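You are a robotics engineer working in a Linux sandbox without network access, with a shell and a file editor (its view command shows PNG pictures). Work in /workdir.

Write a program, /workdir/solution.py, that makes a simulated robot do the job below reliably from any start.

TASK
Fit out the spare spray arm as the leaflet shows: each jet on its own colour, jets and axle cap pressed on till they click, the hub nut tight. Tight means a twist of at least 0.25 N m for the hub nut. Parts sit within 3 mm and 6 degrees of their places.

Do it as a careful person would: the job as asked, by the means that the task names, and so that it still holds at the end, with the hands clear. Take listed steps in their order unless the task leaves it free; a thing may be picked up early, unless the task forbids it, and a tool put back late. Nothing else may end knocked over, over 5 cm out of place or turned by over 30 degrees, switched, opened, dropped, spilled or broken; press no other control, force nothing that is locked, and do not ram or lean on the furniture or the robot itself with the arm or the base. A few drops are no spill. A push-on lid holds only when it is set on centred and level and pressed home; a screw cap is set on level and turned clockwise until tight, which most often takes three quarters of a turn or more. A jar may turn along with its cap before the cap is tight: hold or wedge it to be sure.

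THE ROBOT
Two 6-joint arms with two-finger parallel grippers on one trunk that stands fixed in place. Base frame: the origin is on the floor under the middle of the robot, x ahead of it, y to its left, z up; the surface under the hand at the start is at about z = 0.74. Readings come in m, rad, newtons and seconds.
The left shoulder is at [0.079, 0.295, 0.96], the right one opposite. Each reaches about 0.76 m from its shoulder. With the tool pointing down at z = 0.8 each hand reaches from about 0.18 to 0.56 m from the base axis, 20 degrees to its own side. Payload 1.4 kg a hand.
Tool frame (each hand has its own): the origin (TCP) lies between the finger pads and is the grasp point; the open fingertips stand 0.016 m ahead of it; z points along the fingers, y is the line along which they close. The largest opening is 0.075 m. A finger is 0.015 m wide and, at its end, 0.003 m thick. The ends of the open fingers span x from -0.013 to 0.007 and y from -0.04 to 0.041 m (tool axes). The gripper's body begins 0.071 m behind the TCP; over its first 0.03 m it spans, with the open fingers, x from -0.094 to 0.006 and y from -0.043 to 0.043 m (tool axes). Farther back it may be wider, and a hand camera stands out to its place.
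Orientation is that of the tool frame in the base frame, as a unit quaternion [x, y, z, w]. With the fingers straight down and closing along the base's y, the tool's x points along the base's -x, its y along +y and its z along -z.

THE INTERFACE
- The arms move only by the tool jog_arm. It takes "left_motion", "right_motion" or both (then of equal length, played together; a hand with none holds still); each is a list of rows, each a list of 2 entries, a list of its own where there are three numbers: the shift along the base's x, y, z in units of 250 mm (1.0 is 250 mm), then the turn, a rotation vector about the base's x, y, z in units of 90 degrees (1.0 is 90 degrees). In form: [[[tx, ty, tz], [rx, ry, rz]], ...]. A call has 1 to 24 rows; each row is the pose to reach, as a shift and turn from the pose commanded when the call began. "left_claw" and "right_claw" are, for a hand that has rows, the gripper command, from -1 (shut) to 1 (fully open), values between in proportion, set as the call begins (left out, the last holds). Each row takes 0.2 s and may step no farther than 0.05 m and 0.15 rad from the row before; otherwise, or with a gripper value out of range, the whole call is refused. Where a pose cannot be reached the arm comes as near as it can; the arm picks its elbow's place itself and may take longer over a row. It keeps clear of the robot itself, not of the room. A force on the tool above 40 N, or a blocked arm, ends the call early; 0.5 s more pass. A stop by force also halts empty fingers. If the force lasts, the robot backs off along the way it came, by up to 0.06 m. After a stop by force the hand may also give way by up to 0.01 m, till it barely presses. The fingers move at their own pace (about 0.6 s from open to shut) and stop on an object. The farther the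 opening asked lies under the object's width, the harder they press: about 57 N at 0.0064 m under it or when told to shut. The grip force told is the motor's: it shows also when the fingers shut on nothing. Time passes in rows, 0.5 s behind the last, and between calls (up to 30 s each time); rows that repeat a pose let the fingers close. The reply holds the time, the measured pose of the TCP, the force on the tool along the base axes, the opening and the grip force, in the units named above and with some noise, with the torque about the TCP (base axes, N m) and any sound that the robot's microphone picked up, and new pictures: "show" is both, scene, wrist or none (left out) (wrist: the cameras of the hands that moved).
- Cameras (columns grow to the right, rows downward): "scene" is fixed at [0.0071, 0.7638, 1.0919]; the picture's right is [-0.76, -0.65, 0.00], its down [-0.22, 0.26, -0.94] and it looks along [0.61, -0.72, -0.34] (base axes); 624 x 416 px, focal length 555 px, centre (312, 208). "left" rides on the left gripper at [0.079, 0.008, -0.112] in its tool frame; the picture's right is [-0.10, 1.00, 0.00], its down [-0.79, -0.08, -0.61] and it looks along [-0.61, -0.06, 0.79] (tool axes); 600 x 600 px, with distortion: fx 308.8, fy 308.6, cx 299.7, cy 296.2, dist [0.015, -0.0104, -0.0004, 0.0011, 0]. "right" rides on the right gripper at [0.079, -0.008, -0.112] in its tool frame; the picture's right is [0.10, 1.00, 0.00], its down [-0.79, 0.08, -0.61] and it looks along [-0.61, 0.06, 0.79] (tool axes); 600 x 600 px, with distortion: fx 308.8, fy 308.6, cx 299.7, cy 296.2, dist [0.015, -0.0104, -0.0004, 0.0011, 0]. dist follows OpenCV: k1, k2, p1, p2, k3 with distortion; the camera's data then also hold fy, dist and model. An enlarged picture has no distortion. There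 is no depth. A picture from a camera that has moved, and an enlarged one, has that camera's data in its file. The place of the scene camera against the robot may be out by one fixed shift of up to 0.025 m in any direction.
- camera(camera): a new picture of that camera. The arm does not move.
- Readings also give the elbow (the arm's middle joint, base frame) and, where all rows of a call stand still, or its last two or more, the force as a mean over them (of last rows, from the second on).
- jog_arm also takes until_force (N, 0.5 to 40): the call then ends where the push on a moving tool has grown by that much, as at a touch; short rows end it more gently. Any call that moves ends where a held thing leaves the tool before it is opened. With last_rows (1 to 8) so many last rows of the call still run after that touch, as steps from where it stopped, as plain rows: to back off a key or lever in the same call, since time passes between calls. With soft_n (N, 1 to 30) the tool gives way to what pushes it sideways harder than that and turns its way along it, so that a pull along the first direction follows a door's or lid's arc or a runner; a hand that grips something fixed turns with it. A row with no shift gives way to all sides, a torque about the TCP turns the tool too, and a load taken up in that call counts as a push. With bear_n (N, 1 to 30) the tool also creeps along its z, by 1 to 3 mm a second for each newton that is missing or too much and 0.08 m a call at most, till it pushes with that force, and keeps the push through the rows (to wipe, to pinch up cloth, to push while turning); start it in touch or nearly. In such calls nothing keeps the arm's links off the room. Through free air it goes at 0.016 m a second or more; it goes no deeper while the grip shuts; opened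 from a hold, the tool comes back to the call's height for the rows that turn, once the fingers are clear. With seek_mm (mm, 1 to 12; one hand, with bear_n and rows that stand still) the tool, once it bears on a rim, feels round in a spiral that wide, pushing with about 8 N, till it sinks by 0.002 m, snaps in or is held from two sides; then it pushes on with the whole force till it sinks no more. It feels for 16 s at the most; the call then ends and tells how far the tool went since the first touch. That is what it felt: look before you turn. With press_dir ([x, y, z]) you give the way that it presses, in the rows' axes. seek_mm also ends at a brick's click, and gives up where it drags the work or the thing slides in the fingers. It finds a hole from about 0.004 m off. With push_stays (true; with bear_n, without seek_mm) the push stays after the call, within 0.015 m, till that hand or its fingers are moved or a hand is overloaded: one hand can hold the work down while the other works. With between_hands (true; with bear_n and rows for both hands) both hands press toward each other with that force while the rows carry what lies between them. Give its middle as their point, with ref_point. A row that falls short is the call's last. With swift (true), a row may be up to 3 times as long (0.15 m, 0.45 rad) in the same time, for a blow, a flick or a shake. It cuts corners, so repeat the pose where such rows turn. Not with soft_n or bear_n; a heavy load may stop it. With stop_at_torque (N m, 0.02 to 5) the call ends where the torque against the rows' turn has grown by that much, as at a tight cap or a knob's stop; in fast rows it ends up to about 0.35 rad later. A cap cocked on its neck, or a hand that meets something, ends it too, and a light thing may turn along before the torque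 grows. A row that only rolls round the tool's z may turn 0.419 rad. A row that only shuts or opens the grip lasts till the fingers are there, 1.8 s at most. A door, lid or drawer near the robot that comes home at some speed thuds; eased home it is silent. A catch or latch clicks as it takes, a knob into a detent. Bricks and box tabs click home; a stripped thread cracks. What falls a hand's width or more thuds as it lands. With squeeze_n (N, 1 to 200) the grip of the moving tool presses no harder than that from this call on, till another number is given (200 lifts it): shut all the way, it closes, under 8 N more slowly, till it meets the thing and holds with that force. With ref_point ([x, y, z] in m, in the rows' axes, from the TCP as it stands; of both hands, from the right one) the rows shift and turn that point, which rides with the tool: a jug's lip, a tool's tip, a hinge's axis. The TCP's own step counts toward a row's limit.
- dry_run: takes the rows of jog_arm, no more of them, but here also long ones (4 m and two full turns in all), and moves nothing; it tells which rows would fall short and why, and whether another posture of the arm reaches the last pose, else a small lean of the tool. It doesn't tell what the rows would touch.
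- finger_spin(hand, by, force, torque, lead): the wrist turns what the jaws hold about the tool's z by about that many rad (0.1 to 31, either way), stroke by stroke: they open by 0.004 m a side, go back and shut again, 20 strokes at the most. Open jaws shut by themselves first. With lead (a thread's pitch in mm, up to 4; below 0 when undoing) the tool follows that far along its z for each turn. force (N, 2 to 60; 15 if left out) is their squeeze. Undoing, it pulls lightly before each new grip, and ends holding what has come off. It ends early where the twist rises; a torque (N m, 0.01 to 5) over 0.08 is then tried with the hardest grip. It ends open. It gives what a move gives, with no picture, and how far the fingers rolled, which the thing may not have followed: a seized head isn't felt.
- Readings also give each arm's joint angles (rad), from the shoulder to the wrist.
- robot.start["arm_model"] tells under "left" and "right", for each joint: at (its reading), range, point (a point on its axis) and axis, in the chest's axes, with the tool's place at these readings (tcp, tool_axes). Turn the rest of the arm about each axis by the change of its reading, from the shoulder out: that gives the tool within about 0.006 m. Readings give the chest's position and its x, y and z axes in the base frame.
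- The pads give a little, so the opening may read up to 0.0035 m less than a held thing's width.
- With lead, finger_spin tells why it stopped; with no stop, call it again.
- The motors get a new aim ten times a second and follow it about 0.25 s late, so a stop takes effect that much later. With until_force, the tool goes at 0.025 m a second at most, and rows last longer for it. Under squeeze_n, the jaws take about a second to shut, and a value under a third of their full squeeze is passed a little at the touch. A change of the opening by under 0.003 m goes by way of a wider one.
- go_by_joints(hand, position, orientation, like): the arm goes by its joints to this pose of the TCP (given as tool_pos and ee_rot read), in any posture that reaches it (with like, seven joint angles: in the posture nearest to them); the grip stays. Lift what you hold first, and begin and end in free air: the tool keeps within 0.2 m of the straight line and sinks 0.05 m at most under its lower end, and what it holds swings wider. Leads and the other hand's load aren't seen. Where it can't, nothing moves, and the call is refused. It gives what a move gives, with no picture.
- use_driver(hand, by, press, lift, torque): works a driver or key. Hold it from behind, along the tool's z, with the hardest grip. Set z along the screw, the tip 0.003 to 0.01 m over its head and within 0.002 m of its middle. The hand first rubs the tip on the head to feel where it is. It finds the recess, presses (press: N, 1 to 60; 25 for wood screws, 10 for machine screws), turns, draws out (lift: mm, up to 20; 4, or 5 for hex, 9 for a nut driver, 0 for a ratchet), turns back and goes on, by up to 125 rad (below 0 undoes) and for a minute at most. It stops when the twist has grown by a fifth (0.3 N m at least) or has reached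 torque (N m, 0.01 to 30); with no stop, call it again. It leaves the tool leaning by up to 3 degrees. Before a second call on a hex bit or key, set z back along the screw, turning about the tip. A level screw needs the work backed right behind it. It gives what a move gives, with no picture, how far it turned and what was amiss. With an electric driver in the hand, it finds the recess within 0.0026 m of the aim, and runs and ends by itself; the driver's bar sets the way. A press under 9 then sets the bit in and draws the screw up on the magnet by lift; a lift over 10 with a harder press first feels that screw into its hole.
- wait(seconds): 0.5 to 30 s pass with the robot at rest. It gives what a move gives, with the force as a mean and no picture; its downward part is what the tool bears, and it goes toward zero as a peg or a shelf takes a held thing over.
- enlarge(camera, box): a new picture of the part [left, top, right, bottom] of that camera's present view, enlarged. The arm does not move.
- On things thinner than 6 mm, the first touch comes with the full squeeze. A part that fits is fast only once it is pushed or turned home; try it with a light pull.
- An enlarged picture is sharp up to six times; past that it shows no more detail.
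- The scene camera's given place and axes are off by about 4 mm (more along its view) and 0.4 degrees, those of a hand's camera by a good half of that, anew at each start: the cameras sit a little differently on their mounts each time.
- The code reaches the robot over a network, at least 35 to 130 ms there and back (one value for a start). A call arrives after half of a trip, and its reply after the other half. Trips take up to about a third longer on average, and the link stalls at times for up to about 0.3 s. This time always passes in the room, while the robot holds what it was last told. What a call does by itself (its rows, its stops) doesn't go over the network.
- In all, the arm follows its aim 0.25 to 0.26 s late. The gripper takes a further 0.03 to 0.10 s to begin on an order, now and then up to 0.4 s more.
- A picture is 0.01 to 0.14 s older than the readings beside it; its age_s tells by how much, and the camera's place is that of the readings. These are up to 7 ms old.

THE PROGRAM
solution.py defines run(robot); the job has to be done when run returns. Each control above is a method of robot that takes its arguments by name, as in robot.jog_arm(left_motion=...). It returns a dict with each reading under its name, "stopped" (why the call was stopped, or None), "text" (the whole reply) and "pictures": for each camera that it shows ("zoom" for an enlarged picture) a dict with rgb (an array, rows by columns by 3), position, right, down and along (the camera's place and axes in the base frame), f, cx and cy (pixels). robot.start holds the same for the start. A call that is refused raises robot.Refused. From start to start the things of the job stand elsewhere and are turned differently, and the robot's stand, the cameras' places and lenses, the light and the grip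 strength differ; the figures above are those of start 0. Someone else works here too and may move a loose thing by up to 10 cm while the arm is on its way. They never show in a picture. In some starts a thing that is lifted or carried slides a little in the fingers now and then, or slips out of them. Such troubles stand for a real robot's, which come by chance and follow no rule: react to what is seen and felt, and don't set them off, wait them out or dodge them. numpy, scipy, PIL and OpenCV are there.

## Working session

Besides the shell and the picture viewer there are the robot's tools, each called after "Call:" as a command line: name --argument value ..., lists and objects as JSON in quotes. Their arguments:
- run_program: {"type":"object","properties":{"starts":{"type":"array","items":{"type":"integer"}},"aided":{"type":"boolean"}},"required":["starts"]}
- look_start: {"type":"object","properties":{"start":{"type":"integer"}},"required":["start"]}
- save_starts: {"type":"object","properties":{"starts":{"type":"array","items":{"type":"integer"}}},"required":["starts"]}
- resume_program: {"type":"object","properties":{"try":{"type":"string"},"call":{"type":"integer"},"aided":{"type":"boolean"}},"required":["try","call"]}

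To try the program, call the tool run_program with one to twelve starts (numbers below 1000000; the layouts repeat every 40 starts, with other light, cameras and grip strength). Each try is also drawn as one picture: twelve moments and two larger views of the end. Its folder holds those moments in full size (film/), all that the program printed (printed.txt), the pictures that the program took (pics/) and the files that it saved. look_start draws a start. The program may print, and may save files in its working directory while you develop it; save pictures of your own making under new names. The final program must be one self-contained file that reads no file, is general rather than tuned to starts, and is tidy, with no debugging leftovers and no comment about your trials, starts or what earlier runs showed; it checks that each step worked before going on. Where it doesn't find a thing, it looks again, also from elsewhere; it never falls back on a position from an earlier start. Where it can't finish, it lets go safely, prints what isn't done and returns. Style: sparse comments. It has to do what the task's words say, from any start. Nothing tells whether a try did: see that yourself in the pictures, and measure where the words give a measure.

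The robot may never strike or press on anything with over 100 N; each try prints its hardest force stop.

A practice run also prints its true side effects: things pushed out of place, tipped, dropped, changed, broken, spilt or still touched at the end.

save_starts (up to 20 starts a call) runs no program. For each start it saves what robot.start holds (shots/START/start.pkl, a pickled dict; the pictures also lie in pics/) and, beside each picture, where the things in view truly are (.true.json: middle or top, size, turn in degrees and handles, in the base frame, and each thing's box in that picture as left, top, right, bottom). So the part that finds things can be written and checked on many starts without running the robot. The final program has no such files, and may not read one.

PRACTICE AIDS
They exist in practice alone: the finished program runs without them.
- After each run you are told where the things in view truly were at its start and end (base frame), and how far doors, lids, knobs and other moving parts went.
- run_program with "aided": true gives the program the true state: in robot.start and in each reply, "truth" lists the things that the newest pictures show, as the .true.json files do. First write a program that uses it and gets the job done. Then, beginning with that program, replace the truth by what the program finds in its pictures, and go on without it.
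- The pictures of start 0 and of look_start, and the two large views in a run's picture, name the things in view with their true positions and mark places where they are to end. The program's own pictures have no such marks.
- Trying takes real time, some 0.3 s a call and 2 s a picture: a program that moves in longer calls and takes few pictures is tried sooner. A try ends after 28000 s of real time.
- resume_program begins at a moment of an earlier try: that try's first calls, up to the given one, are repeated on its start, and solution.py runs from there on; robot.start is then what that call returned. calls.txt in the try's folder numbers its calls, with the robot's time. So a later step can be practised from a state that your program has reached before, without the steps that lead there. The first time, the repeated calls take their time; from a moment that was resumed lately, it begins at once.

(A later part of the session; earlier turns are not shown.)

```bash
cd /workdir && cat src/c_vision.py
```

```text
# ---------------------------------------------------------------- pictures

class View:
    """A hand camera's picture together with the pose of the tool that took it."""

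    def __init__(self, picture, tool, mount, gap):
        self.rgb = picture["rgb"].astype(np.float32)
        self.size = np.array(self.rgb.shape[1::-1])
        self.focal = np.array([picture["f"], picture.get("fy", picture["f"])])
        self.centre = np.array([picture["cx"], picture["cy"]])
        self.dist = np.array(picture.get("dist", np.zeros(5)), float)
        self.gap = gap
        self.mount = mount
        self.set_tool(tool)
        self.hidden = np.zeros(self.rgb.shape[:2], np.uint8)
        root = np.array([(-94, 0, -68), (10, 0, -68), (10, 34, -58)]) * MM
        for sign in 1, -1:
            for piece in FINGER[:5], np.vstack([FINGER[[0, 4, 5]], root]):
                self.hide((piece + [0, gap / 2, 0]) * [1, sign, 1] @ tool[1].T + tool[0], 1.5 * MM)
        self.hide(grid([-0.096, 0.012], [-0.045, 0.045], [-0.064, -0.14]) @ tool[1].T + tool[0], MM)

    def set_tool(self, tool):
        self.tool = tool
        self.pos, self.rot = tool[0] + tool[1] @ self.mount[0], tool[1] @ self.mount[1]

    def depth(self, points):
        return (points - self.pos) @ self.rot[:, 2]

    def scale(self, points):
        """Pixels per metre."""
        return self.focal[0] / np.maximum(self.depth(points), 0.01)

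    def project(self, points):
        c = (points - self.pos) @ self.rot
        z = np.maximum(c[..., 2], 0.005)
        x, y = c[..., 0] / z, c[..., 1] / z
        r = np.minimum(x * x + y * y, 2.5)
        k1, k2, p1, p2, k3 = self.dist
        gain = 1 + r * (k1 + r * (k2 + r * k3)) + 2 * (p1 * y + p2 * x).clip(-0.1, 0.1)
        return np.stack([x * gain + p2 * r, y * gain + p1 * r], -1) * self.focal + self.centre

    def on_level(self, pixels, z):
        lens = np.array([[self.focal[0], 0, self.centre[0]], [0, self.focal[1], self.centre[1]], [0, 0, 1]])
        flat = cv2.undistortPoints(np.asarray(pixels, float).reshape(-1, 1, 2), lens, self.dist)[:, 0]
        rays = np.c_[flat, np.ones(len(flat))] @ self.rot.T
        return self.pos + rays * ((z - self.pos[2]) / np.minimum(rays[:, 2:], -1e-3))

    def footprint(self, cell):
        """Grid lines over the part of the table that is seen steeply enough."""
        pixels = grid(*[np.linspace(4, size - 5, 20) for size in self.size])
        points = self.on_level(pixels, TABLE)
        points = np.vstack([points[self.sees(points)], self.pos, self.pos + 0.02])
        return [np.arange(low, high, cell) for low, high in zip(points.min(0), points.max(0))][:2]

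    def from_above(self, xs, ys, z):
        """The picture laid on a level grid, and where it is valid."""
        points = grid(xs, ys, [z]).reshape(len(xs), len(ys), 3)
        return self.sample(self.project(points)), self.sees(points)

    def sees(self, points):
        distance = norm(points - self.pos, axis=-1)
        return (self.shows(self.project(points)) & (self.depth(points) > 0.55 * distance)
                & (self.pos[2] - points[..., 2] > 0.8 * distance * np.minimum(1, distance / 0.8)))

    def hide(self, points, margin):
        hull = cv2.convexHull(np.round(self.project(points)).astype(np.int32))
        cv2.fillConvexPoly(self.hidden, hull, 1)
        cv2.polylines(self.hidden, [hull], True, 1, 1 + int(2 * margin * self.scale(points.mean(0))))

    def hide_part(self, shape, pos, axis):
        """Masks a part but for what shows through its bore."""
        before = self.hidden.copy()
        self.hide(shape.hull(pos, axis), MM)
        if shape.bore > 5 * MM:
            through = np.ones_like(before)
            for z in 0, shape.height:
                rim = self.project(circle(shape.bore - 0.8 * MM, z, 24)[0] @ swing(UP, axis).T + pos)
                through &= cv2.fillConvexPoly(0 * before, np.round(rim).astype(np.int32), 1)
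            self.hidden = np.where(through, before, self.hidden)

    def shows(self, pixels):
        inside = ((pixels > 2) & (pixels < self.size - 3)).all(-1)
        at = np.clip(np.round(pixels), 0, self.size - 1).astype(int)
        return inside & (self.hidden[at[..., 1], at[..., 0]] == 0)

    def sample(self, pixels):
        at = np.clip(pixels, -9, 9999).astype(np.float32).reshape(-1, *pixels.shape[-2:])
        got = cv2.remap(self.rgb, at, None, cv2.INTER_LINEAR, borderMode=cv2.BORDER_REPLICATE)
        return got.reshape(*pixels.shape[:-1], 3)

    def edge_normals(self, points, tangents):
        pixels = self.project(points)
        along = unit(self.project(points + 1e-4 * tangents) - pixels)
        return pixels, np.c_[-along[:, 1], along[:, 0]]

    def contrast(self, inner, outer, tints):
        """Edge strength, about 1 for a faint edge; where a tint is given, the drop of that tint outward."""
        plain = norm(inner - outer, axis=-1) / (0.25 * np.sqrt((inner + outer).sum(-1) + 120))
        if tints is None:
            return plain
        return np.where(tints.any(1)[:, None], ((inner - outer) * tints[:, None]).sum(-1) / 10, plain)

    def try_shifts(self, points, tangents, tints, doubt, skin=None, kind=None):
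        """Shifts across the view, and how well edges and a coloured skin lie on the picture with each."""
        pixels, normals = self.edge_normals(points, tangents)
        scale = np.median(self.scale(points))
        reach = max(3, doubt * scale)
        step = max(1.0, reach / 12)
        shifts = grid(*[np.arange(-int(reach / step), int(reach / step) + 1) * step] * 2)
        at = pixels[:, None] + shifts
        side = normals[:, None] * step
        strength = self.contrast(self.sample(at - side), self.sample(at + side), tints)
        scores = (np.sqrt(strength.clip(0, 12)) * self.shows(at)).mean(0)
        if kind:
            at = self.project(skin)[:, None] + shifts
            scores *= 0.2 + (likeness(self.sample(at), kind) * self.shows(at)).mean(0)
        return shifts @ self.rot[:, :2].T / scale, scores * (1 - 0.08 * (norm(shifts, axis=1) / reach) ** 2)

    def edge_offsets(self, pixels, normals, tints, reach):
        """How far along each normal the best edge lies, and its strength."""
        steps = np.arange(-reach - 2.5, reach + 2.51, 0.5)
        strip = gaussian_filter1d(self.sample(pixels[:, None] + steps[:, None] * normals[:, None]), 1, axis=1)
        strength = self.contrast(strip[:, 3:-5], strip[:, 5:-3], tints)
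        steps = steps[4:-4]
        mid, before, after = strength[:, 1:-1], strength[:, :-2], strength[:, 2:]
        peaks = np.where((mid > before) & (mid >= after), mid, 0)
        pick = np.arange(len(pixels)), (peaks / (1 + (steps[1:-1] / reach) ** 2)).argmax(1)
        bend = np.minimum(before[pick] - 2 * mid[pick] + after[pick], -1e-6)
        return steps[1:-1][pick[1]] + np.clip(0.25 * (before[pick] - after[pick]) / bend, -1, 1), peaks[pick]


class Fit:
    """A rigid model laid on the edges of a view; spread is the doubt in its turn and position along axes."""

    def __init__(self, view, model, pos, rot, spread, reaches, start=None, blur=0.35, axes=np.eye(3)):
        axes = np.kron(np.eye(2), axes)
        prior = axes / np.square(spread) @ axes.T
        self.pos, self.rot = start or (pos, rot)
        for reach in reaches:
            points, tangents, tints = model((view.pos - self.pos) @ self.rot)
            self.points = points @ self.rot.T + self.pos
            pixels, normals = view.edge_normals(self.points, tangents @ self.rot.T)
            offsets, strength = view.edge_offsets(pixels, normals, tints, reach)
            self.shown = view.shows(pixels)
            trust = np.clip(strength - 0.5, 0, 1) * self.shown
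            slope = np.stack([((view.project(self.points + e) - pixels) * normals).sum(1)
                              for e in np.eye(3) * 1e-5], 1) * 1e5
            jacobian = np.c_[np.cross(self.points - self.pos, slope), slope]
            away = np.r_[turn_of(self.rot @ rot.T), self.pos - pos]
            width, misfit = max(blur, reach / 4), offsets
            for _ in range(5):
                weights = trust / (1 + (misfit / width) ** 2) / (3 * width) ** 2
                self.covariance = np.linalg.inv(jacobian.T * weights @ jacobian + prior)
                step = self.covariance @ (jacobian.T @ (weights * offsets) - prior @ away)
                misfit = offsets - jacobian @ step
            self.pos, self.rot = self.pos + step[3:], turn(step[:3]) @ self.rot
        self.agrees = (trust > 0.3) & (np.abs(misfit) < 2.2 * width)
        self.support = self.agrees.sum() / max(self.shown.sum(), 1)


def fit_part(view, kind, pos, axis, doubt, spread, bore=True, axes=np.eye(3)):
    """Looks for a part within doubt of pos; quality tells how well outline and colour agree."""
    shape, rot, scale = SHAPES[kind], swing(UP, axis), view.scale(pos)
    eye = (view.pos - pos) @ rot
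    points, tangents, skin = (p @ rot.T for p in (*shape.edges(eye, bore), shape.skin(eye)))
    deep = min(doubt, 3 * spread[5])
    depths = np.linspace(-deep, deep, 1 + 2 * int(deep * scale * shape.radius / view.depth(pos) / 2))
    trials = []
    for at in pos + unit(pos - view.pos) * (depths - depths.mean())[:, None]:
        shifts, scores = view.try_shifts(points + at, tangents, None, doubt, skin + at, kind)
        scores *= (np.abs((at + shifts - pos) @ axes) / spread[3:] < 4).all(1)
        trials.append((scores.max(), at + shifts[scores.argmax()]))
    start = max(trials, key=lambda t: t[0])[1]
    fine = max(1.5, (0.45 * MM + shape.rough) * scale)
    fit = Fit(view, lambda eye: (*shape.edges(eye, bore), None), pos, rot, spread,
              (fine + 0.7 * MM * scale, fine + 0.3 * MM * scale, fine, fine), (start, rot),
              max(0.45, shape.rough * scale), axes)
    fit.colour, fit.distinct = looks(view, kind, fit.pos, fit.rot)
    fit.quality = (0.3 + 0.7 * fit.support) * fit.colour * fit.distinct
    return fit


def looks(view, kind, pos, rot):
    """How far a part's place has its colour, and how far it differs from what lies around it, from 0 to 1."""
    shape = SHAPES[kind]
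    skin = view.project(shape.skin((view.pos - pos) @ rot) @ rot.T + pos)
    hull, ways = view.project(shape.hull(pos, rot[:, 2])), circle(1, 0, 32)[0][:, :2]
    outline, step = hull[(hull @ ways.T).argmax(0)], ways * (1.2 + 1.2 * MM * view.scale(pos))
    shown = view.shows(outline + step) & view.shows(outline - step)
    if shown.sum() < 8 or not view.shows(skin).any():
        return 0.0, 0.0
    inner, outer = view.sample(outline - step)[shown], view.sample(outline + step)[shown]
    differs = 1 - likeness(outer, kind)
    if kind in ("seal", "bush", "nut", "cap"):
        differs = ramp(norm(np.log((inner + 8) / (outer + 8)), axis=1), 0.08, 0.25)
    colour = likeness(view.sample(skin)[view.shows(skin)], kind).mean()
    return ramp(colour, 0.05, 0.6) * min(1, 0.5 + shown.mean()), ramp(differs.mean(), 0.3, 0.9)


def best_of(fits, least):
    best = max(fits, key=lambda fit: fit.quality)
    return best if best.quality > least else None


def resting_part(view, kind, middle, levels):
    """A loose part near middle, upright on one of the levels or toppled on the last, or None."""
    shape = SHAPES[kind]
    upright = best_of([fit_part(view, kind, np.r_[middle[:2], z], UP, 0.012, [0.005] * 3 + [0.02, 0.02, 0.003],
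                                z == levels[-1]) for z in levels], -1)
    if upright.quality > 0.85:
        return upright
    if upright.quality > 0.3:
        middle = upright.pos
    fits = []
    tilts = [90, 118] if shape is JET else [115] if kind == "bush" else [90]
    for tilt, heading in np.r_[[[180, 0]], grid(tilts, np.arange(0, 360, 30))] * DEG:
        axis = about_z(heading) @ [np.sin(tilt), 0, np.cos(tilt)]
        pos = middle - axis * shape.height / 2
        pos[2] += levels[-1] - shape.hull(pos, axis)[:, 2].min()
        fits.append(fit_part(view, kind, pos, axis, 0.006, [0.15 if tilt < 3 else 0.005] * 3 + [0.02, 0.02, 0.002]))
        fits[-1].quality -= 0.08
    return best_of([upright] + fits, 0.6)


def held_part(view, kind, pos, axis):
    """A part between the fingers, which may have slid or swung there, or None."""
    tool = view.tool[1]
    fits = [fit_part(view, kind, pos, axis, 0.004, [0.015, 0.05, 0.015, 0.003, 0.0003, 0.003], axes=tool)]
    if fits[0].quality < 0.85:
        half = SHAPES[kind].height / 2
        for angle in np.arange(-36, 37, 12) * DEG:
            swung = turn(tool[:, 1] * angle) @ axis
            fits.append(fit_part(view, kind, pos + (axis - swung) * half, swung, 0.008,
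                                 [0.04, 0.1, 0.04, 0.004, 0.0003, 0.004], axes=tool))
            fits[-1].quality -= 0.04
    return best_of(fits, 0.55)


def part_on_post(view, kind, seat, travel):
    """A part that is on a post, at most travel above its seat, or None."""
    fits = [fit_part(view, kind, seat + UP * rise, UP, 0.002, [0.03] * 3 + [0.0005, 0.0005, 0.004], False)
            for rise in np.arange(0, travel + 0.002, 0.003)]
    for fit in fits:
        if SHAPES[kind] is JET:  # it stands on a ring of its own colour
            fit.quality = fit.support * fit.colour
        fit.quality *= norm((fit.pos - seat)[:2]) < 0.003 and fit.pos[2] > seat[2] - 0.004
    return best_of(fits, 0.6)


def arm_edges(eye, seats):
    """The coloured rings, the dark mouths of bare stubs and hub, and the parts that are on."""
    filled = [seat for seat in seats if seat.filled]
    edges = []
    if all(seat.kind != "nut" for seat in filled):
        edges.append((*circle(MOUTH_RADIUS, HUB_TOP, 40), HUB, TINTS["dark"]))
    for seat in seats:
        if seat.shape is JET:
            toward = np.arctan2(*(eye[:2] - seat.xy)[::-1])
            edges.append((*circle(RING_RADIUS, DECK, toward + np.linspace(-2.1, 2.1, 28)), seat.xy, TINTS[seat.kind]))
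            edges.append((*circle(DOT_RADIUS, STUB_TOP, 0 if seat.filled else 12), seat.xy, TINTS["dark"]))
        if seat.filled and seat.kind != "nut":
            points, tangents = seat.shape.edges(eye - np.r_[seat.xy, seat.level], False)
            every = 1 + len(points) // int(3 * seat.shape.radius / MM)
            edges.append((points[::every] + seat.level * UP, tangents[::every], seat.xy, (0, 0, 0)))
    points, tangents, tints = (np.vstack(e) for e in zip(*[(p + np.r_[xy, 0], t, 0 * p + tint)
                                                          for p, t, xy, tint in edges]))
    seen = np.ones(len(points), bool)
    for seat in filled:
        near = norm(points[:, :2] - seat.xy, axis=1) < 4 * seat.shape.radius
        seen[near] &= ~seat.shape.covers(points[near] - np.r_[seat.xy, seat.level], eye - np.r_[seat.xy, seat.level])
    for xy, radius, top in POSTS:
        seen &= ~behind_post(points - np.r_[xy, 0], eye - np.r_[xy, 0], radius, top - MM)
    return points[seen], tangents[seen], tints[seen]


def fit_arm(view, pos, rot, seats, tilt_doubt):
    """The spray arm near a known pose, or None."""
    model = arm_edges((view.pos - pos) @ rot, seats)
    points, tangents, tints = model[0] @ rot.T + pos, model[1] @ rot.T, model[2]
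    shown = view.shows(view.project(points))
    if shown.sum() < 45:
        return None
    shifts, scores = view.try_shifts(points[shown], tangents[shown], tints[shown], 6 * MM)
    fit = Fit(view, lambda eye: model, pos, rot, [tilt_doubt] * 2 + [0.06] + [0.02] * 3,
              (6, 5, 4, 2.5, 1.5, 1.5), (pos + shifts[scores.argmax()], rot))
    return fit if fit.agrees.sum() >= 40 and fit.support > 0.5 else None


def camera_shift(views):
    """How far a hand camera sits off its given place, from the outline of the open fingers."""
    points, tangents = [], []
    for sign in 1, -1:
        corners = (FINGER + [0, views[0].gap / 2, 0]) * [1, sign, 1]
        for a, b, count in zip(corners, corners[1:], (14, 5, 2, 10, 12)):
            t = (np.arange(count)[:, None] + 1) / (count + 1)
            points.append(a + t * (b - a))
            tangents.append(unit(b - a) + 0 * t)
    points, tangents = np.vstack(points), np.vstack(tangents)
    found = []
    for view in views:
        pos, rot = view.tool
        hidden, view.hidden = view.hidden, 0 * view.hidden
        trials = []
        for at in pos + view.rot[:, 2] * np.arange(-10, 11, 2)[:, None] * MM:
            shifts, scores = view.try_shifts(points @ rot.T + at, tangents @ rot.T, None, 5.5 * MM)
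            trials.append((scores.max(), at + shifts[scores.argmax()]))
        start = max(trials, key=lambda t: t[0])[1]
        fit = Fit(view, lambda eye: (points, tangents, None), pos, rot, [1e-5] * 3 + [0.004] * 3,
                  (4, 2.5, 1.5, 1.5), (start, rot))
        found.append((pos - fit.pos) @ rot)
        view.hidden = hidden
    return np.median(found, axis=0)


def ramp(values, zero, one):
    return np.clip((values - zero) / (one - zero), 0, 1)


def likeness(rgb, kind):
    """How well colours suit a kind of thing, from 0 to 1."""
    logs = np.log(rgb + 8)
    red, yellow, light = logs[..., 0] - logs[..., 1], logs[..., 1] - logs[..., 2], logs.max(-1)
    if kind == "red jet":
        return ramp(red - yellow, 0.28, 0.5) * ramp(red, 0.5, 0.7)
    if kind == "blue jet":
        return ramp(-yellow - red, 0.35, 0.7) * ramp(-yellow, 0.1, 0.3)
    if kind == "yellow jet":
        return ramp(yellow - red, 0.35, 0.55) * ramp(yellow - 2.2 * red, 0, 0.2) * ramp(red, -0.2, -0.1)
    if kind == "washer":
        return ramp(yellow, 0.5, 0.65) * ramp(red - 0.3 * yellow, -0.02, 0.1) * ramp(light, 4.3, 4.8)
    if kind == "disc":
        return ramp(-red, 0.2, 0.45) * ramp(yellow, 0, 0.2)
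    if kind == "bush":
        return ramp(red, 0.24, 0.14) * ramp(yellow, -0.03, 0.04) * ramp(yellow, 0.45, 0.3) * ramp(light, 4.6, 5.1)
    if kind == "wood":
        return ramp(red, 0.2, 0.3) * ramp(red - yellow, 0.45, 0.3) * ramp(red - yellow, -0.15, -0.05)
    grey = ramp(np.abs(red), 0.26, 0.14) * ramp(np.abs(yellow), 0.32, 0.2)
    if kind == "nut":
        return grey * ramp(light, 5.35, 5.1)
    if kind in ("seal", "cap"):
        return grey * ramp(light, 4.7, 4.2)
    return grey


def spot_arm(view):
    """A rough pose of the spray arm from the pattern of its coloured rings, or None."""
    grey = likeness(view.rgb, "grey")
    spots = []
    for kind in sorted(set(STUB_KINDS)):
        mask = ((likeness(view.rgb, kind) > 0.15) & (view.hidden == 0)).astype(np.uint8)
        for x, y, w, h, _ in cv2.connectedComponentsWithStats(cv2.dilate(mask, np.ones((5, 5))))[2][1:]:
            at = view.on_level([x + w / 2 - 0.5, y + h / 2 - 0.5], TABLE + DECK)[0]
            if 0.01 < (max(w, h) - 4) / view.scale(at) < 0.045 and grey[max(0, y - 3):y + h + 3, max(0, x - 3):x + w + 3].mean() > 0.25:
                spots.append((kind, complex(at[0], at[1])))
    if len(spots) < 3:
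        return None
    places = np.array([s[1] for s in spots])
    suits = np.array([[s[0] == kind for s in spots] for kind in STUB_KINDS])
    model = STUBS[:, 0] + 1j * STUBS[:, 1]
    pairs = np.argwhere(suits)
    best = 2.4, None, None
    for i, a in pairs:
        for j, b in pairs[pairs[:, 0] > i]:
            gain = (places[a] - places[b]) / (model[i] - model[j])
            if 0.82 < abs(gain) < 1.2:
                origin = places[a] - gain * model[i]
                misses = np.where(suits, np.abs((origin + gain * model)[:, None] - places), 1).min(1)
                score = np.maximum(0, 1 - (misses / 0.012) ** 2).sum() - 2 * abs(abs(gain) - 1)
                best = max(best, (score, origin, gain), key=lambda t: t[0])
    _, origin, gain = best
    if gain is None:
        return None
    hub = view.pos + (np.array([origin.real, origin.imag, TABLE + DECK]) - view.pos) / abs(gain)
    return hub - DECK * UP, about_z(np.angle(gain))


def spot_parts(view, allowed):
    """Kinds and places of round things of the right size and colour."""
    cell = 2 * MM
    xs, ys = view.footprint(cell)
    ways = circle(1, 0, 16)[0][:, :2]
    rims = []
    for level in 2, 9, 16:
        top, valid = view.from_above(xs, ys, TABLE + level * MM)
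        gx, gy = np.gradient(cv2.GaussianBlur(np.log(top + 16), (0, 0), 0.6), axis=(0, 1))
        xx, xy, yy = (gx * gx).sum(-1), (gx * gy).sum(-1), (gy * gy).sum(-1)
        slopes = np.sqrt(np.abs([c * c * xx + 2 * c * s * xy + s * s * yy for c, s in ways[:8].tolist()]))
        edges = np.sqrt(ramp(slopes - np.roll(slopes, 4, 0), 0.025, 0.3)) * valid
        rims.append(np.array([cv2.dilate(e, np.ones((3, 3))) for e in edges]))
    rims = np.max(rims, axis=0)
    distance = norm(grid(*[np.arange(-19, 20)] * 2), axis=1).reshape(39, 39) * cell
    zone = allowed(grid(xs, ys)).reshape(len(xs), len(ys))
    for kind, shape in SHAPES.items():
        outline = np.mean([np.roll(rims[i % 8], -np.round(way * (shape.radius - 0.5 * MM) / cell).astype(int), (0, 1))
                           for i, way in enumerate(ways)], axis=0)
        face = (distance < shape.radius - 2 * MM) & (distance > shape.bore + MM)
        around = (distance > shape.radius + 4 * MM) & (distance < shape.radius + 10 * MM)
        suits = cv2.filter2D(likeness(top, kind) * valid, -1, face / face.sum() - 0.4 * around / around.sum())
        score = cv2.GaussianBlur(outline * suits, (0, 0), 0.8) * zone
        peaks = np.argwhere((score > 0.22) & (score == cv2.dilate(score, np.ones((11, 11)))))
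        for i, j in sorted(peaks, key=lambda p: -score[tuple(p)])[:4]:
            yield kind, np.array([xs[i], ys[j]])
```

```bash
cd /workdir && cat src/d_bench.py src/e_hand.py
```

```text
# ---------------------------------------------------------------- the bench

CELL = 2 * MM
MAP_X, MAP_Y = np.arange(0, 0.95, CELL), np.arange(-0.85, 0.85, CELL)
TRAY_HALF, TRAY_RIM, TRAY_FLOOR, PEDESTAL = np.array([0.15, 0.08]), 15 * MM, 4 * MM, 12 * MM
ARM_OUTLINE = np.array([(-15, -213), (15, -213), (29, 0), (15, 213), (-15, 213), (-29, 0)]) * MM
ROBOT_FRONT = 0.125


def cells(points):
    at = np.round((points[..., :2] - [MAP_X[0], MAP_Y[0]]) / CELL).astype(int)
    return at[..., 0].clip(0, len(MAP_X) - 1), at[..., 1].clip(0, len(MAP_Y) - 1)


def paint(heights, points, height):
    """Raises a map to height under the hull of the points."""
    hull = cv2.convexHull(np.stack(cells(points)[::-1], 1).astype(np.int32))
    np.maximum(heights, cv2.fillConvexPoly(0 * heights, hull, float(height)), out=heights)


def disc_kernel(radius):
    return cv2.getStructuringElement(cv2.MORPH_ELLIPSE, (2 * round(radius / CELL) + 1,) * 2)


def placed(outline, pose, z=0.0):
    return np.c_[outline, np.full(len(outline), z)] @ pose[1].T + pose[0]


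def tray_corners(grow):
    return (TRAY_HALF + grow) * [(1, 1), (-1, 1), (-1, -1), (1, -1)]


def tray_edges(grow=0.0):
    corners, t = tray_corners(grow), np.linspace(0.1, 0.9, 16)[:, None, None]
    sides = np.roll(corners, -1, 0) - corners
    flat = np.zeros(3), np.eye(3)
    return (placed((corners + t * sides).reshape(-1, 2), flat, TRAY_RIM - MM),
            placed(unit(sides + 0 * t).reshape(-1, 2), flat), np.tile(TINTS["tray"], (64, 1)))


class Part:
    """A loose part: where its foot is, which way its axis points, and how sure the sighting was."""

    def __init__(self, kind, pos, axis=UP, weight=1.0):
        self.kind, self.shape, self.pos, self.axis, self.weight = kind, SHAPES[kind], pos, axis, weight
        self.scale = self.regrips = 0

    def middle(self):
        return self.pos + self.axis * self.shape.height / 2

    def overlaps(self, other):
        return norm((self.middle() - other.middle())[:2]) < 0.9 * (self.shape.radius + other.shape.radius)


class Seat:
    """A place on the spray arm. A part's foot goes on at height top, slides to stop and ends at foot."""

    def __init__(self, kind, xy, top, foot, thread=0):
        self.kind, self.shape, self.xy, self.top = kind, SHAPES[kind], xy, top
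        self.foot, self.stop = foot * MM, (foot + thread) * MM
        self.level = self.stop
        self.clicks = kind == "cap" or self.shape is JET
        self.tried = self.clicked = self.filled = self.done = False

    def point(self, arm, z):
        return arm[0] + arm[1] @ np.r_[self.xy, z]


class Room:
    """A height map, for judging how closely a hand passes things."""

    def __init__(self, heights):
        self.heights = heights
        self.margins = [(TABLE + cv2.dilate(heights + margin * MM * (heights > 6 * MM), disc_kernel(margin * MM)), weight)
                        for margin, weight in ((0, 6), (2, 1.5), (4, 0.4), (8, 0.1), (16, 0.02))]

    def cost(self, points):
        at = cells(points)
        return sum(weight * np.clip((tops[at] - points[..., 2]).max(-1) / MM, 0, 5) for tops, weight in self.margins)

    def level_under(self, points):
        """How high the lowest of the points should pass there."""
        above = points[:, 2] - points[:, 2].min()
        return np.clip((self.margins[-1][0][cells(points)] - above).max(), TABLE + 0.036, TABLE + 0.078)


class Bench:
    """What is known of the things on the table."""

    def __init__(self, calibration):
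        self.calibration = calibration
        self.seats = [Seat(kind, xy, STUB_TOP, 18) for kind, xy in zip(STUB_KINDS, STUBS)] + [
            Seat("seal", HUB, HUB_TOP, 20), Seat("bush", HUB, HUB_TOP, 26), Seat("nut", HUB, HUB_TOP, 38, 9),
            Seat("washer", AXLE, AXLE_TOP, 18), Seat("disc", AXLE, AXLE_TOP, 23), Seat("cap", AXLE, AXLE_TOP, 38)]
        self.parts, self.trays = [], []
        self.clutter = np.zeros((len(MAP_X), len(MAP_Y)), np.float32)
        self.bare = self.crowded = self.clutter > 0

    def chart(self, views):
        """Maps the bare wood, the trays, the other things in the way and the parts."""
        self.bare, seen = self.bare & False, self.bare & False
        for view in views:
            top, valid = view.from_above(MAP_X, MAP_Y, TABLE)
            self.bare |= valid & (cv2.blur(likeness(top, "wood"), (3, 3)) > 0.6)
            seen |= valid
        self.trays = [tray for tray in (self.find_tray(seen, side) for side in (1, -1)) if tray]
        for view in views:
            self.refit_trays(view)
        known = self.bare.astype(np.float32)
        for tray in self.trays:
            paint(known, placed(tray_corners(0.008), tray), 1)
        arm = self.calibration.arm_pose()
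        paint(known, placed(ARM_OUTLINE * [1.5, 1.03], arm), 1)
        self.clutter[:], self.parts = 0, []
        other = cv2.morphologyEx((known == 0).astype(np.uint8), cv2.MORPH_OPEN, disc_kernel(0.012))
        depth = cv2.distanceTransform(other, cv2.DIST_L2, 5) * CELL
        self.crowded = cv2.dilate((depth > 0.04).astype(np.uint8), disc_kernel(0.03)) > 0
        sightings = [part for view in views for part in self.sightings(view)]
        for part in sightings:
            same = [p for p in sightings if p.kind == part.kind and p.overlaps(part)]
            best = max(same, key=lambda p: p.weight * p.scale)
            self.parts.append(Part(part.kind, best.pos, UP, sum(sorted(p.weight for p in same)[-2:]) / 2))
        self.thin_out()
        for part in self.parts:
            if part.weight > 0.4:
                paint(known, part.pos + circle(part.shape.radius + 0.008, 0, 12)[0], 1)
        # Behind the spray arm stand the leaflet and the wall; elsewhere lie only low things.
        tallest = np.where(MAP_X > arm[0][0] + 0.13, 0.3, 0.06)[:, None]
        self.clutter[:] = np.minimum(0.02 + 2 * depth, tallest) * other * (known == 0)
        self.clutter[MAP_X < ROBOT_FRONT] = 0.19

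    def find_tray(self, seen, side):
        evidence = np.where(self.bare, -1.0, seen)
        arm = self.calibration.arm_pose()[0]
        places = grid(np.arange(-0.2, 0.15, 0.004), side * np.arange(0.2, 0.52, 0.004), [0]) + arm
        best = 0.9, None
        for yaw in np.arange(-30, 31, 2) * DEG:
            inner, outer = (evidence[cells(places[:, None] + tray_edges(grow)[0] @ about_z(yaw).T)].mean(1)
                            for grow in (-0.009, 0.005))
            score = inner - outer
            best = max(best, (score.max(), (places[score.argmax()], about_z(yaw))), key=lambda t: t[0])
        return best[1]

    def refit_trays(self, view):
        for i, (pos, rot) in enumerate(self.trays):
            reach = 6 * MM * min(view.scale(pos), 1800)
            fit = Fit(view, lambda eye: tray_edges(), pos, rot, [1e-5, 1e-5, 0.03, 0.005, 0.005, 1e-5],
                      (reach + 2, reach / 2 + 1.5, 2.5, 2), blur=0.7)
            if fit.agrees.sum() > 15 and fit.support > 0.6:
                self.trays[i] = fit.pos, fit.rot

    def in_tray(self, pos):
        return any(np.all(np.abs((pos[:2] - p[:2]) @ r[:2, :2]) < TRAY_HALF) for p, r in self.trays)

    def floor(self, pos):
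        return TABLE + TRAY_FLOOR * self.in_tray(pos)

    def rests(self, kind, pos):
        """The heights at which a part's foot may rest there, the likeliest first."""
        return [TABLE + PEDESTAL] * (kind in ("seal", "washer") and self.in_tray(pos)) + [self.floor(pos)]

    def fixtures(self):
        """Point hulls of what stands up from the spray arm."""
        arm = self.calibration.arm_pose()
        hulls = [seat.shape.hull(seat.point(arm, seat.level), UP) for seat in self.seats if seat.filled]
        posts = [(xy, RING_RADIUS, DECK) for xy in STUBS] + [(xy, 4 * MM, STUB_TOP) for xy in STUBS]
        for xy, radius, top in *posts, *POSTS, (HUB, 23 * MM, 20 * MM):
            hulls.append(np.vstack([placed(circle(radius, 0, 12)[0][:, :2] + xy, arm, z) for z in (DECK, top)]))
        return hulls

    def sightings(self, view):
        hidden, view.hidden = view.hidden, view.hidden.copy()
        for hull in self.fixtures():
            if view.depth(hull).min() > 0.03:
                view.hide(hull, 3 * MM)
        parts = []
        for kind, xy in spot_parts(view, lambda points: ~self.crowded[cells(points)] & (points[:, 0] > ROBOT_FRONT)):
            z = self.rests(kind, xy)[0]
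            fit = fit_part(view, kind, np.r_[xy, z], UP, 0.005, [0.01] * 5 + [0.002], z < TABLE + PEDESTAL)
            if fit.quality > 0.45:
                parts.append(Part(kind, fit.pos, UP, fit.quality**2))
                parts[-1].scale = view.scale(fit.pos) * fit.shown.mean() ** 2
        view.hidden = hidden
        return parts

    def scan(self, view):
        """Brings the trays and parts up to date with a new view."""
        self.refit_trays(view)
        fresh = sorted(self.sightings(view), key=lambda p: -p.weight)
        for part in self.parts:
            same = [p for p in fresh if p.kind == part.kind and norm(p.middle() - part.middle()) < 0.018]
            fresh = [p for p in fresh if p not in same]
            in_plain_view = view.sees(part.middle() + circle(part.shape.radius + 0.008, 0, 12)[0]).all()
            if same and in_plain_view and view.scale(part.pos) > 900:
                part.pos = part.pos + (same[0].middle() - part.middle()) * [1, 1, 0]
                part.weight = max(part.weight, 0.8 * same[0].weight)
            elif not same and in_plain_view and view.scale(part.pos) > 900:
                part.weight *= 0.5
        for part in fresh:
            part.weight *= 0.8 * min(1, part.scale / 900)
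        self.parts += fresh
        self.thin_out()

    def thin_out(self):
        """Of sightings in one place only the likeliest stays; a ring outranks what shows in its bore."""
        kept = []
        for part in sorted(self.parts, key=lambda p: -p.weight * (0.7 if p.kind == "cap" else 1)):
            if part.weight > 0.12 and not any(part.overlaps(other) for other in kept):
                kept.append(part)
        self.parts = kept

    def heights(self, without=None):
        heights = self.clutter.copy()
        for tray in self.trays:
            outer, inner = placed(tray_corners(0), tray), placed(tray_corners(-0.005), tray)
            paint(heights, outer, TRAY_FLOOR)
            for i in range(4):
                paint(heights, np.vstack([outer[[i - 1, i]], inner[[i - 1, i]]]), TRAY_RIM)
        hulls = [part.shape.hull(part.pos, part.axis) for part in self.parts if part is not without and part.weight > 0.3]
        for hull in hulls + self.fixtures() + [placed(ARM_OUTLINE, self.calibration.arm_pose(), DECK)]:
            paint(heights, hull, hull[:, 2].max() - TABLE)
        return heights

    def room(self, without=None):
        return Room(self.heights(without))

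    def room_at(self, seat):
        """The room without the seat's own post and what lies under the seat."""
        heights = self.heights()
        own = 0 * heights
        paint(own, seat.point(self.calibration.arm_pose(), 0) + circle(0.03, 0, 24)[0], 1)
        paint(own, placed(ARM_OUTLINE * 1.1, self.calibration.arm_pose()), 0.5)
        return Room(np.where((own == 1) | (own > 0) & (heights < DECK + MM), 0, heights))

    def free_spots(self, hands, without=None):
        """Bare places between the trays for setting a part down, the best first."""
        free = (self.heights(without) == 0) & self.bare
        space = cv2.distanceTransform(free.astype(np.uint8), cv2.DIST_L2, 5) * CELL
        spots = grid(np.arange(-0.15, 0.13, 0.01), np.arange(-0.26, 0.261, 0.01), [0]) + self.calibration.arm_pose()[0]
        spots = spots[(space[cells(spots)] > 0.03) & (spots[:, 0] > 0.26)]
        costs = -3 * np.minimum(space[cells(spots)], 0.065)
        for hand in hands:
            costs += np.abs(hand.distance(spots) - 0.38) ** 2 * 4
        best = []
        for spot in spots[np.argsort(costs)]:
            if len(best) < 6 and all(norm(spot - other) > 0.04 for other in best):
                best.append(spot)
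        return best


# ---------------------------------------------------------------- arms

class Setback(Exception):
    """A step did not work out."""


class Calibration:
    """Kalman filter over the errors of both robot arms and the spray arm's place on the table."""

    def __init__(self):
        self.state = np.r_[ERROR_MEAN, ERROR_MEAN, 0.5, 0, 0]
        self.covariance = np.diag(np.r_[ERROR_SPREAD, ERROR_SPREAD, 1, 1, 3] ** 2)

    @staticmethod
    def span(side):
        return slice(0, 15) if side > 0 else slice(15, 30)

    def errors(self, side):
        return self.state[self.span(side)]

    def arm_pose(self, state=None):
        x, y, yaw = (self.state if state is None else state)[30:]
        return np.array([x, y, TABLE]), about_z(yaw)

    def loosen_arm(self, shift):
        self.covariance[30:, 30:] += np.diag([shift, shift, 4 * shift]) ** 2

    def update(self, side, reading, view, fit):
        """Takes in a sighting of the spray arm; returns its pose as that hand now finds it."""
        seen_pos, seen_rot = (fit.pos - view.tool[0]) @ view.tool[1], view.tool[1].T @ fit.rot

        def misfit(state):
            pos, rot = true_pose(*reading, side, state[self.span(side)])
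            arm_pos, arm_rot = self.arm_pose(state)
            return np.r_[turn_of(rot @ seen_rot @ arm_rot.T), pos + rot @ seen_pos - arm_pos]

        for moved in 0, 0.004, 0.1:
            self.loosen_arm(moved)
            state = self.state.copy()
            state[32] += wrap(np.arctan2(fit.rot[1, 0], fit.rot[0, 0]) - state[32])
            for _ in range(2):
                left = misfit(state)
                slope = np.stack([(misfit(state + e) - left) * 1e5 for e in np.eye(33) * 1e-5], 1)
                play = slope[:, self.span(side)][:, :6] * BACKLASH
                noise = 2 * fit.covariance + play @ play.T + np.diag([1e-3] * 3 + [3e-4] * 3) ** 2
                weight = np.linalg.inv(slope @ self.covariance @ slope.T + noise)
                surprise = left + slope @ (self.state - state)
                gain = self.covariance @ slope.T @ weight
                state = self.state - gain @ surprise
            if surprise @ weight @ surprise < 25:
                break
        keep = np.eye(33) - gain @ slope
        self.state, self.covariance = state, keep @ self.covariance @ keep.T + gain @ noise @ gain.T
        left = misfit(state)
        left -= 2 * fit.covariance @ np.linalg.solve(noise, left)
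        pos, rot = self.arm_pose()
        return pos + left[3:], turn(left[:3]) @ rot


def grip_pose(spot, yaw, lean):
    """The tool's pose for a grip round the plumb line through spot, its lowest corner at that height."""
    rot = tool_rotation(yaw, lean)
    if lean >= 0:
        corner, short = FINGER[3] * [1, 0, 1], np.interp(lean / DEG, [0, 20, 35, 45], [6.9, 3.5, 1, 0])
    else:
        corner, short = FINGER[1], np.interp(lean / DEG, [-35, -20, 0], [0, -3.5, -7.2])
    return spot - about_z(yaw)[:, 0] * short * MM - rot @ corner, rot


def raised(pose, by):
    return pose[0] + UP * by, pose[1]


class Hand:
    """One arm. Its poses are true ones unless they are called motor poses."""

    def __init__(self, robot, name, calibration):
        self.robot, self.name, self.calibration = robot, name, calibration
        self.side = 1 if name == "left" else -1
        self.sounds = ""
        self.read(robot.start)
        self.command = self.reading
        self.camera_shift = np.zeros(3)
        self.mounts = []
        self.load = None
        self.wide = self.view_of(robot.start["pictures"][name])

    def read(self, reply):
        def get(key):
            return np.array(reply[f"{self.name}_{key}"])

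        self.reply = reply
        self.reading = get("tool_pos"), Rotation.from_quat(get("ee_rot")).as_matrix()
        self.force, self.moment = get("contact_force"), get("moment")
        self.gap = float(get("finger_gap"))
        self.sounds += " ".join(line for line in reply["text"].splitlines() if line.startswith("heard"))

    def pose(self):
        return true_pose(*self.reading, self.side, self.calibration.errors(self.side))

    def at(self, point):
        pos, rot = self.pose()
        return pos + rot @ point

    def motor(self, pos, rot):
        return motor_pose(pos, rot, self.side, self.calibration.errors(self.side))

    def reaches(self, pos, rot, spare=0.004):
        return within_reach(*self.motor(pos, rot), self.side, spare)

    def distance(self, point):
        return norm((point - shoulder(self.side))[..., :2], axis=-1)

    def outline(self, gaps):
        """Points on the fingers, the gripper's body and its camera, in the tool's frame."""
        fingers = [(x, sign * (gap / 2 / MM + np.interp(z, [-45, -12, 16], [20, 7, 2.5])), z)
                   for z in (15.9, 11, 6, 0, -8, -16, -25, -35, -45) for gap in gaps for sign in (1, -1)
                   for x in np.linspace(-7.7 + 0.8 * (z - 15.9), 6.4, 7)]
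        body = grid(np.linspace(-94, 8, 7), np.linspace(-45, 45, 7), [-68, -100])
        motor = grid([-76, -44, -12], [-32, 0, 32], [-135, -170, -200])
        pos, rot = self.mount()
        camera = (grid(*[np.linspace(-12.5, 12.5, 4)] * 3) - [0, 0, 12]) * MM @ rot.T + pos
        return np.vstack([np.vstack([fingers, body, motor]) * MM, camera])

    def carried(self):
        """The load in the base frame."""
        return Part(self.load.kind, self.at(self.load.pos), self.pose()[1] @ self.load.axis)

    def holds(self):
        return self.load is not None and self.gap > 0.6 * self.load.shape.width

    def view_of(self, picture):
        pos, rot = self.reading
        axes = Rotation.from_matrix(np.array([picture[k] for k in ("right", "down", "along")]).T).as_matrix()
        self.mounts.append(np.r_[(picture["position"] - pos) @ rot, turn_of(rot.T @ axes)])
        self.reading = pos, axes @ self.mount()[1].T
        view = View(picture, self.pose(), self.mount(), self.gap)
        view.hand, view.reading = self, self.reading
        return view

    def mount(self):
        mount = np.median(self.mounts[:40], axis=0)
        return mount[:3] + self.camera_shift, turn(mount[3:])

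    def correct(self, view):
        """Brings an older view up to the present calibration."""
        view.mount = self.mount()
        view.set_tool(true_pose(*view.reading, self.side, self.calibration.errors(self.side)))
        return view

    def look(self):
        return self.view_of(self.robot.camera(camera=self.name)["pictures"][self.name])

    def look_closely(self, point, radius):
        self.wide.set_tool(self.pose())
        half = int(np.clip(radius * self.wide.scale(point), 50, 200))
        middle = np.clip(self.wide.project(point), half, self.wide.size - half).astype(int)
        box = np.r_[middle - half, middle + half].tolist()
        return self.view_of(self.robot.enlarge(camera=self.name, box=box)["pictures"]["zoom"])

    def rows(self, poses):
        return [[((p - self.command[0]) / 0.25).tolist(), (turn_of(r @ self.command[1].T) * 2 / np.pi).tolist()]
                for p, r in poses]

    def play(self, poses, opening=None, **options):
        """Runs through motor poses; returns why it was stopped, or None."""
        if opening is not None:
            options[self.name + "_claw"] = float(np.clip(opening / 0.0375 - 1, -1, 1))
        for i in range(0, len(poses), 24):
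            batch = poses[i:i + 24]
            try:
                self.read(self.robot.jog_arm(**{self.name + "_motion": self.rows(batch)}, **options))
            except self.robot.Refused as refusal:
                raise Setback(f"a move was refused: {refusal}") from refusal
            stopped = self.reply["stopped"] or ("out of reach" if "out of reach" in self.reply["text"] else None)
            self.command = self.reading if stopped or "bear_n" in options else batch[-1]
            if stopped:
                return stopped
        return None

    def glide(self, goals, step=0.03, swivel=0.12, **options):
        """Straight moves from one motor pose to the next."""
        poses, (pos, rot) = [], self.command
        for goal in goals:
            shift, spin = goal[0] - pos, turn_of(goal[1] @ rot.T)
            count = max(1, int(np.ceil(max(norm(shift) / step, norm(spin) / swivel))))
            poses += [(pos + shift * t, turn(spin * t) @ rot) for t in np.arange(1, count + 1) / count]
            pos, rot = goal
        return self.play(poses, **options)

    def go(self, *poses, **options):
        """Straight moves that begin in free air."""
        if (norm(self.reading[0] - self.command[0]) > 5 * MM
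                or norm(turn_of(self.reading[1] @ self.command[1].T)) > 1.5 * DEG):
            self.command = self.reading
        stopped = self.glide([self.motor(*pose) for pose in poses], **options)
        self.check_load()
        if stopped and norm(self.pose()[0] - poses[-1][0]) > 6 * MM:
            raise Setback(f"the {self.name} hand was stopped: {stopped}")

    def check_load(self):
        if self.load and not self.holds():
            raise Setback(f"the {self.load.kind} is not in the fingers")

    def shift(self, by, **options):
        return self.glide([(self.command[0] + by, self.command[1])], **options)

    def grip(self, opening, **options):
        return self.play([self.command], opening, **options)

    def sag(self):
        """How far the tool is held up above its command."""
        return self.reading[0][2] - self.command[0][2]

    def bears(self, force=7):
        push, sag = self.force[2], self.sag() / MM
        return push > force and sag > 3 or push > force + 5 and sag > 1.5 or sag > force + 2

    def lower(self, point, goal, step, force=7, until=None):
        """Sinks a point of the tool's frame to goal in short steps; False if it is held up before."""
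        for _ in range(60):
            miss = goal - self.at(point)
            if miss[2] > -0.7 * MM or until and until():
                return True
            if self.bears(force) or self.shift(np.r_[0.6 * miss[:2].clip(-0.004, 0.004), max(miss[2], -step)]):
                break
        return False

    def ease_off(self):
        if self.sag() > 3 * MM or self.bears():
            self.shift(self.reading[0] - self.command[0] + UP * (0.2 * self.sag() - 1.5 * MM))

    def nearest_in_reach(self, pos, rot):
        outward = about_z(bearing(pos, self.side))[:, 0]
        for by in sorted(np.arange(-0.08, 0.0801, 0.005), key=abs):
            if self.reaches(pos + by * outward, rot, 0.001):
                return pos + by * outward, rot
        return pos, rot

    def route(self, goal, room):
        """Poses that lead up, over what is in the way and down to goal."""
        points = self.outline([max(self.gap, 0.03)])
        if self.load:
            points = np.vstack([points, self.load.shape.hull(self.load.pos, self.load.axis)])
        ends = self.pose(), goal
        states = np.array([np.r_[pos, yaw_and_lean(rot)] for pos, rot in ends])
        for state in states:
            state[3] = bearing(state[:3], self.side) + wrap(state[3] - bearing(state[:3], self.side))
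        change = states[1] - states[0]
        count = 2 + int(max(norm(change[:3]) / 0.027, norm(change[3:]) / 0.11))
        routes = []
        for bow in 0, 0.04, 0.08, 0.13:
            poses = []
            for t in np.linspace(0, 1, count):
                state = states[0] + t * change
                state[0] -= bow * np.sqrt(4 * t * (1 - t))
                state[0] = max(state[0], min(0.26, *states[:, 0] + np.array([t, 1 - t]) * count * 0.02))
                poses.append((state[:3], tool_rotation(*state[3:])))
            poses[-1] = goal
            clouds = [points @ rot.T + pos for pos, rot in poses]
            level = max(room.level_under(cloud) for cloud in clouds)
            lifts = [max(0, level - cloud[:, 2].min()) for cloud in clouds]
            costs = [room.cost(cloud + UP * lift) for cloud, lift in zip(clouds, lifts)]
            routes.append((max(costs) + bow, [raised(pose, lift) for pose, lift in zip(poses, lifts)]))
            if max(costs) <= max(costs[0], costs[-1]):
                break
        return [self.nearest_in_reach(*pose) for pose in min(routes, key=lambda r: r[0])[1]] + [goal]

    def travel(self, goal, room, **options):
        self.go(*self.route(goal, room), **options)

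    def clears_robot(self, goal, room):
        poses = self.route(goal, room)
        poses = [self.motor(*pose) for pose in poses[::-(1 + len(poses) // 24)][::-1]]
        return "robot" not in self.robot.dry_run(**{self.name + "_motion": self.rows(poses)})["text"]

    def vantage(self, point, height, room, aside=0.0):
        """A pose from which the camera has a clear view of a point on the table, or None."""
        yaw, points = bearing(point, self.side) + aside, self.outline([0.075])
        for slant, off_axis in grid([20, 28, 10, 36, 0, 44, -10, 52, -20], [14, 7]) * DEG:
            eye = point + height * (UP - np.tan(slant) * about_z(yaw)[:, 0])
            rot = tool_rotation(yaw, slant - off_axis)
            pos = eye - rot @ self.mount()[0]
            if min(eye[0], pos[0]) > 0.2 and self.reaches(pos, rot, 0.008) and not room.cost(points @ rot.T + pos):
                return pos, rot
        return None

    def stances(self, spot, gaps, room, leans, yaws=None, rise=0.02, pose_of=grip_pose, drawback=np.zeros_like):
        """For each lean the best way to stand at spot, as (cost, yaw, lean), the best first."""
        heading, points = bearing(spot, self.side), self.outline(gaps)
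        yaws = heading + np.arange(-110, 111, 10) * DEG if yaws is None else np.array(yaws)
        turns = np.array([about_z(yaw).T for yaw in yaws])
        found = []
        for lean in leans:
            pos, rot = pose_of(spot, 0, lean)
            costs = (room.cost((points @ rot.T + pos - spot) @ turns + spot) + drawback(yaws)
                     + 0.4 * wrap(yaws - 0.7 * heading) ** 2 + 4 * (lean - 8 * DEG) ** 2)
            options = []
            for cost, yaw in sorted(zip(costs, yaws)):
                pose = pose_of(spot, yaw, lean)
                if not within_reach(*pose, self.side, -0.03, -0.1) or options and cost > min(options)[0]:
                    continue
                for spare, extra in (0.007, 0), (0.003, 0.5), (0.0003, 2):
                    if self.reaches(*pose, spare) and self.reaches(*raised(pose, rise), spare):
                        options.append((cost + extra, yaw, lean))
                        break
            found += sorted(options)[:1]
        return sorted(found)
```

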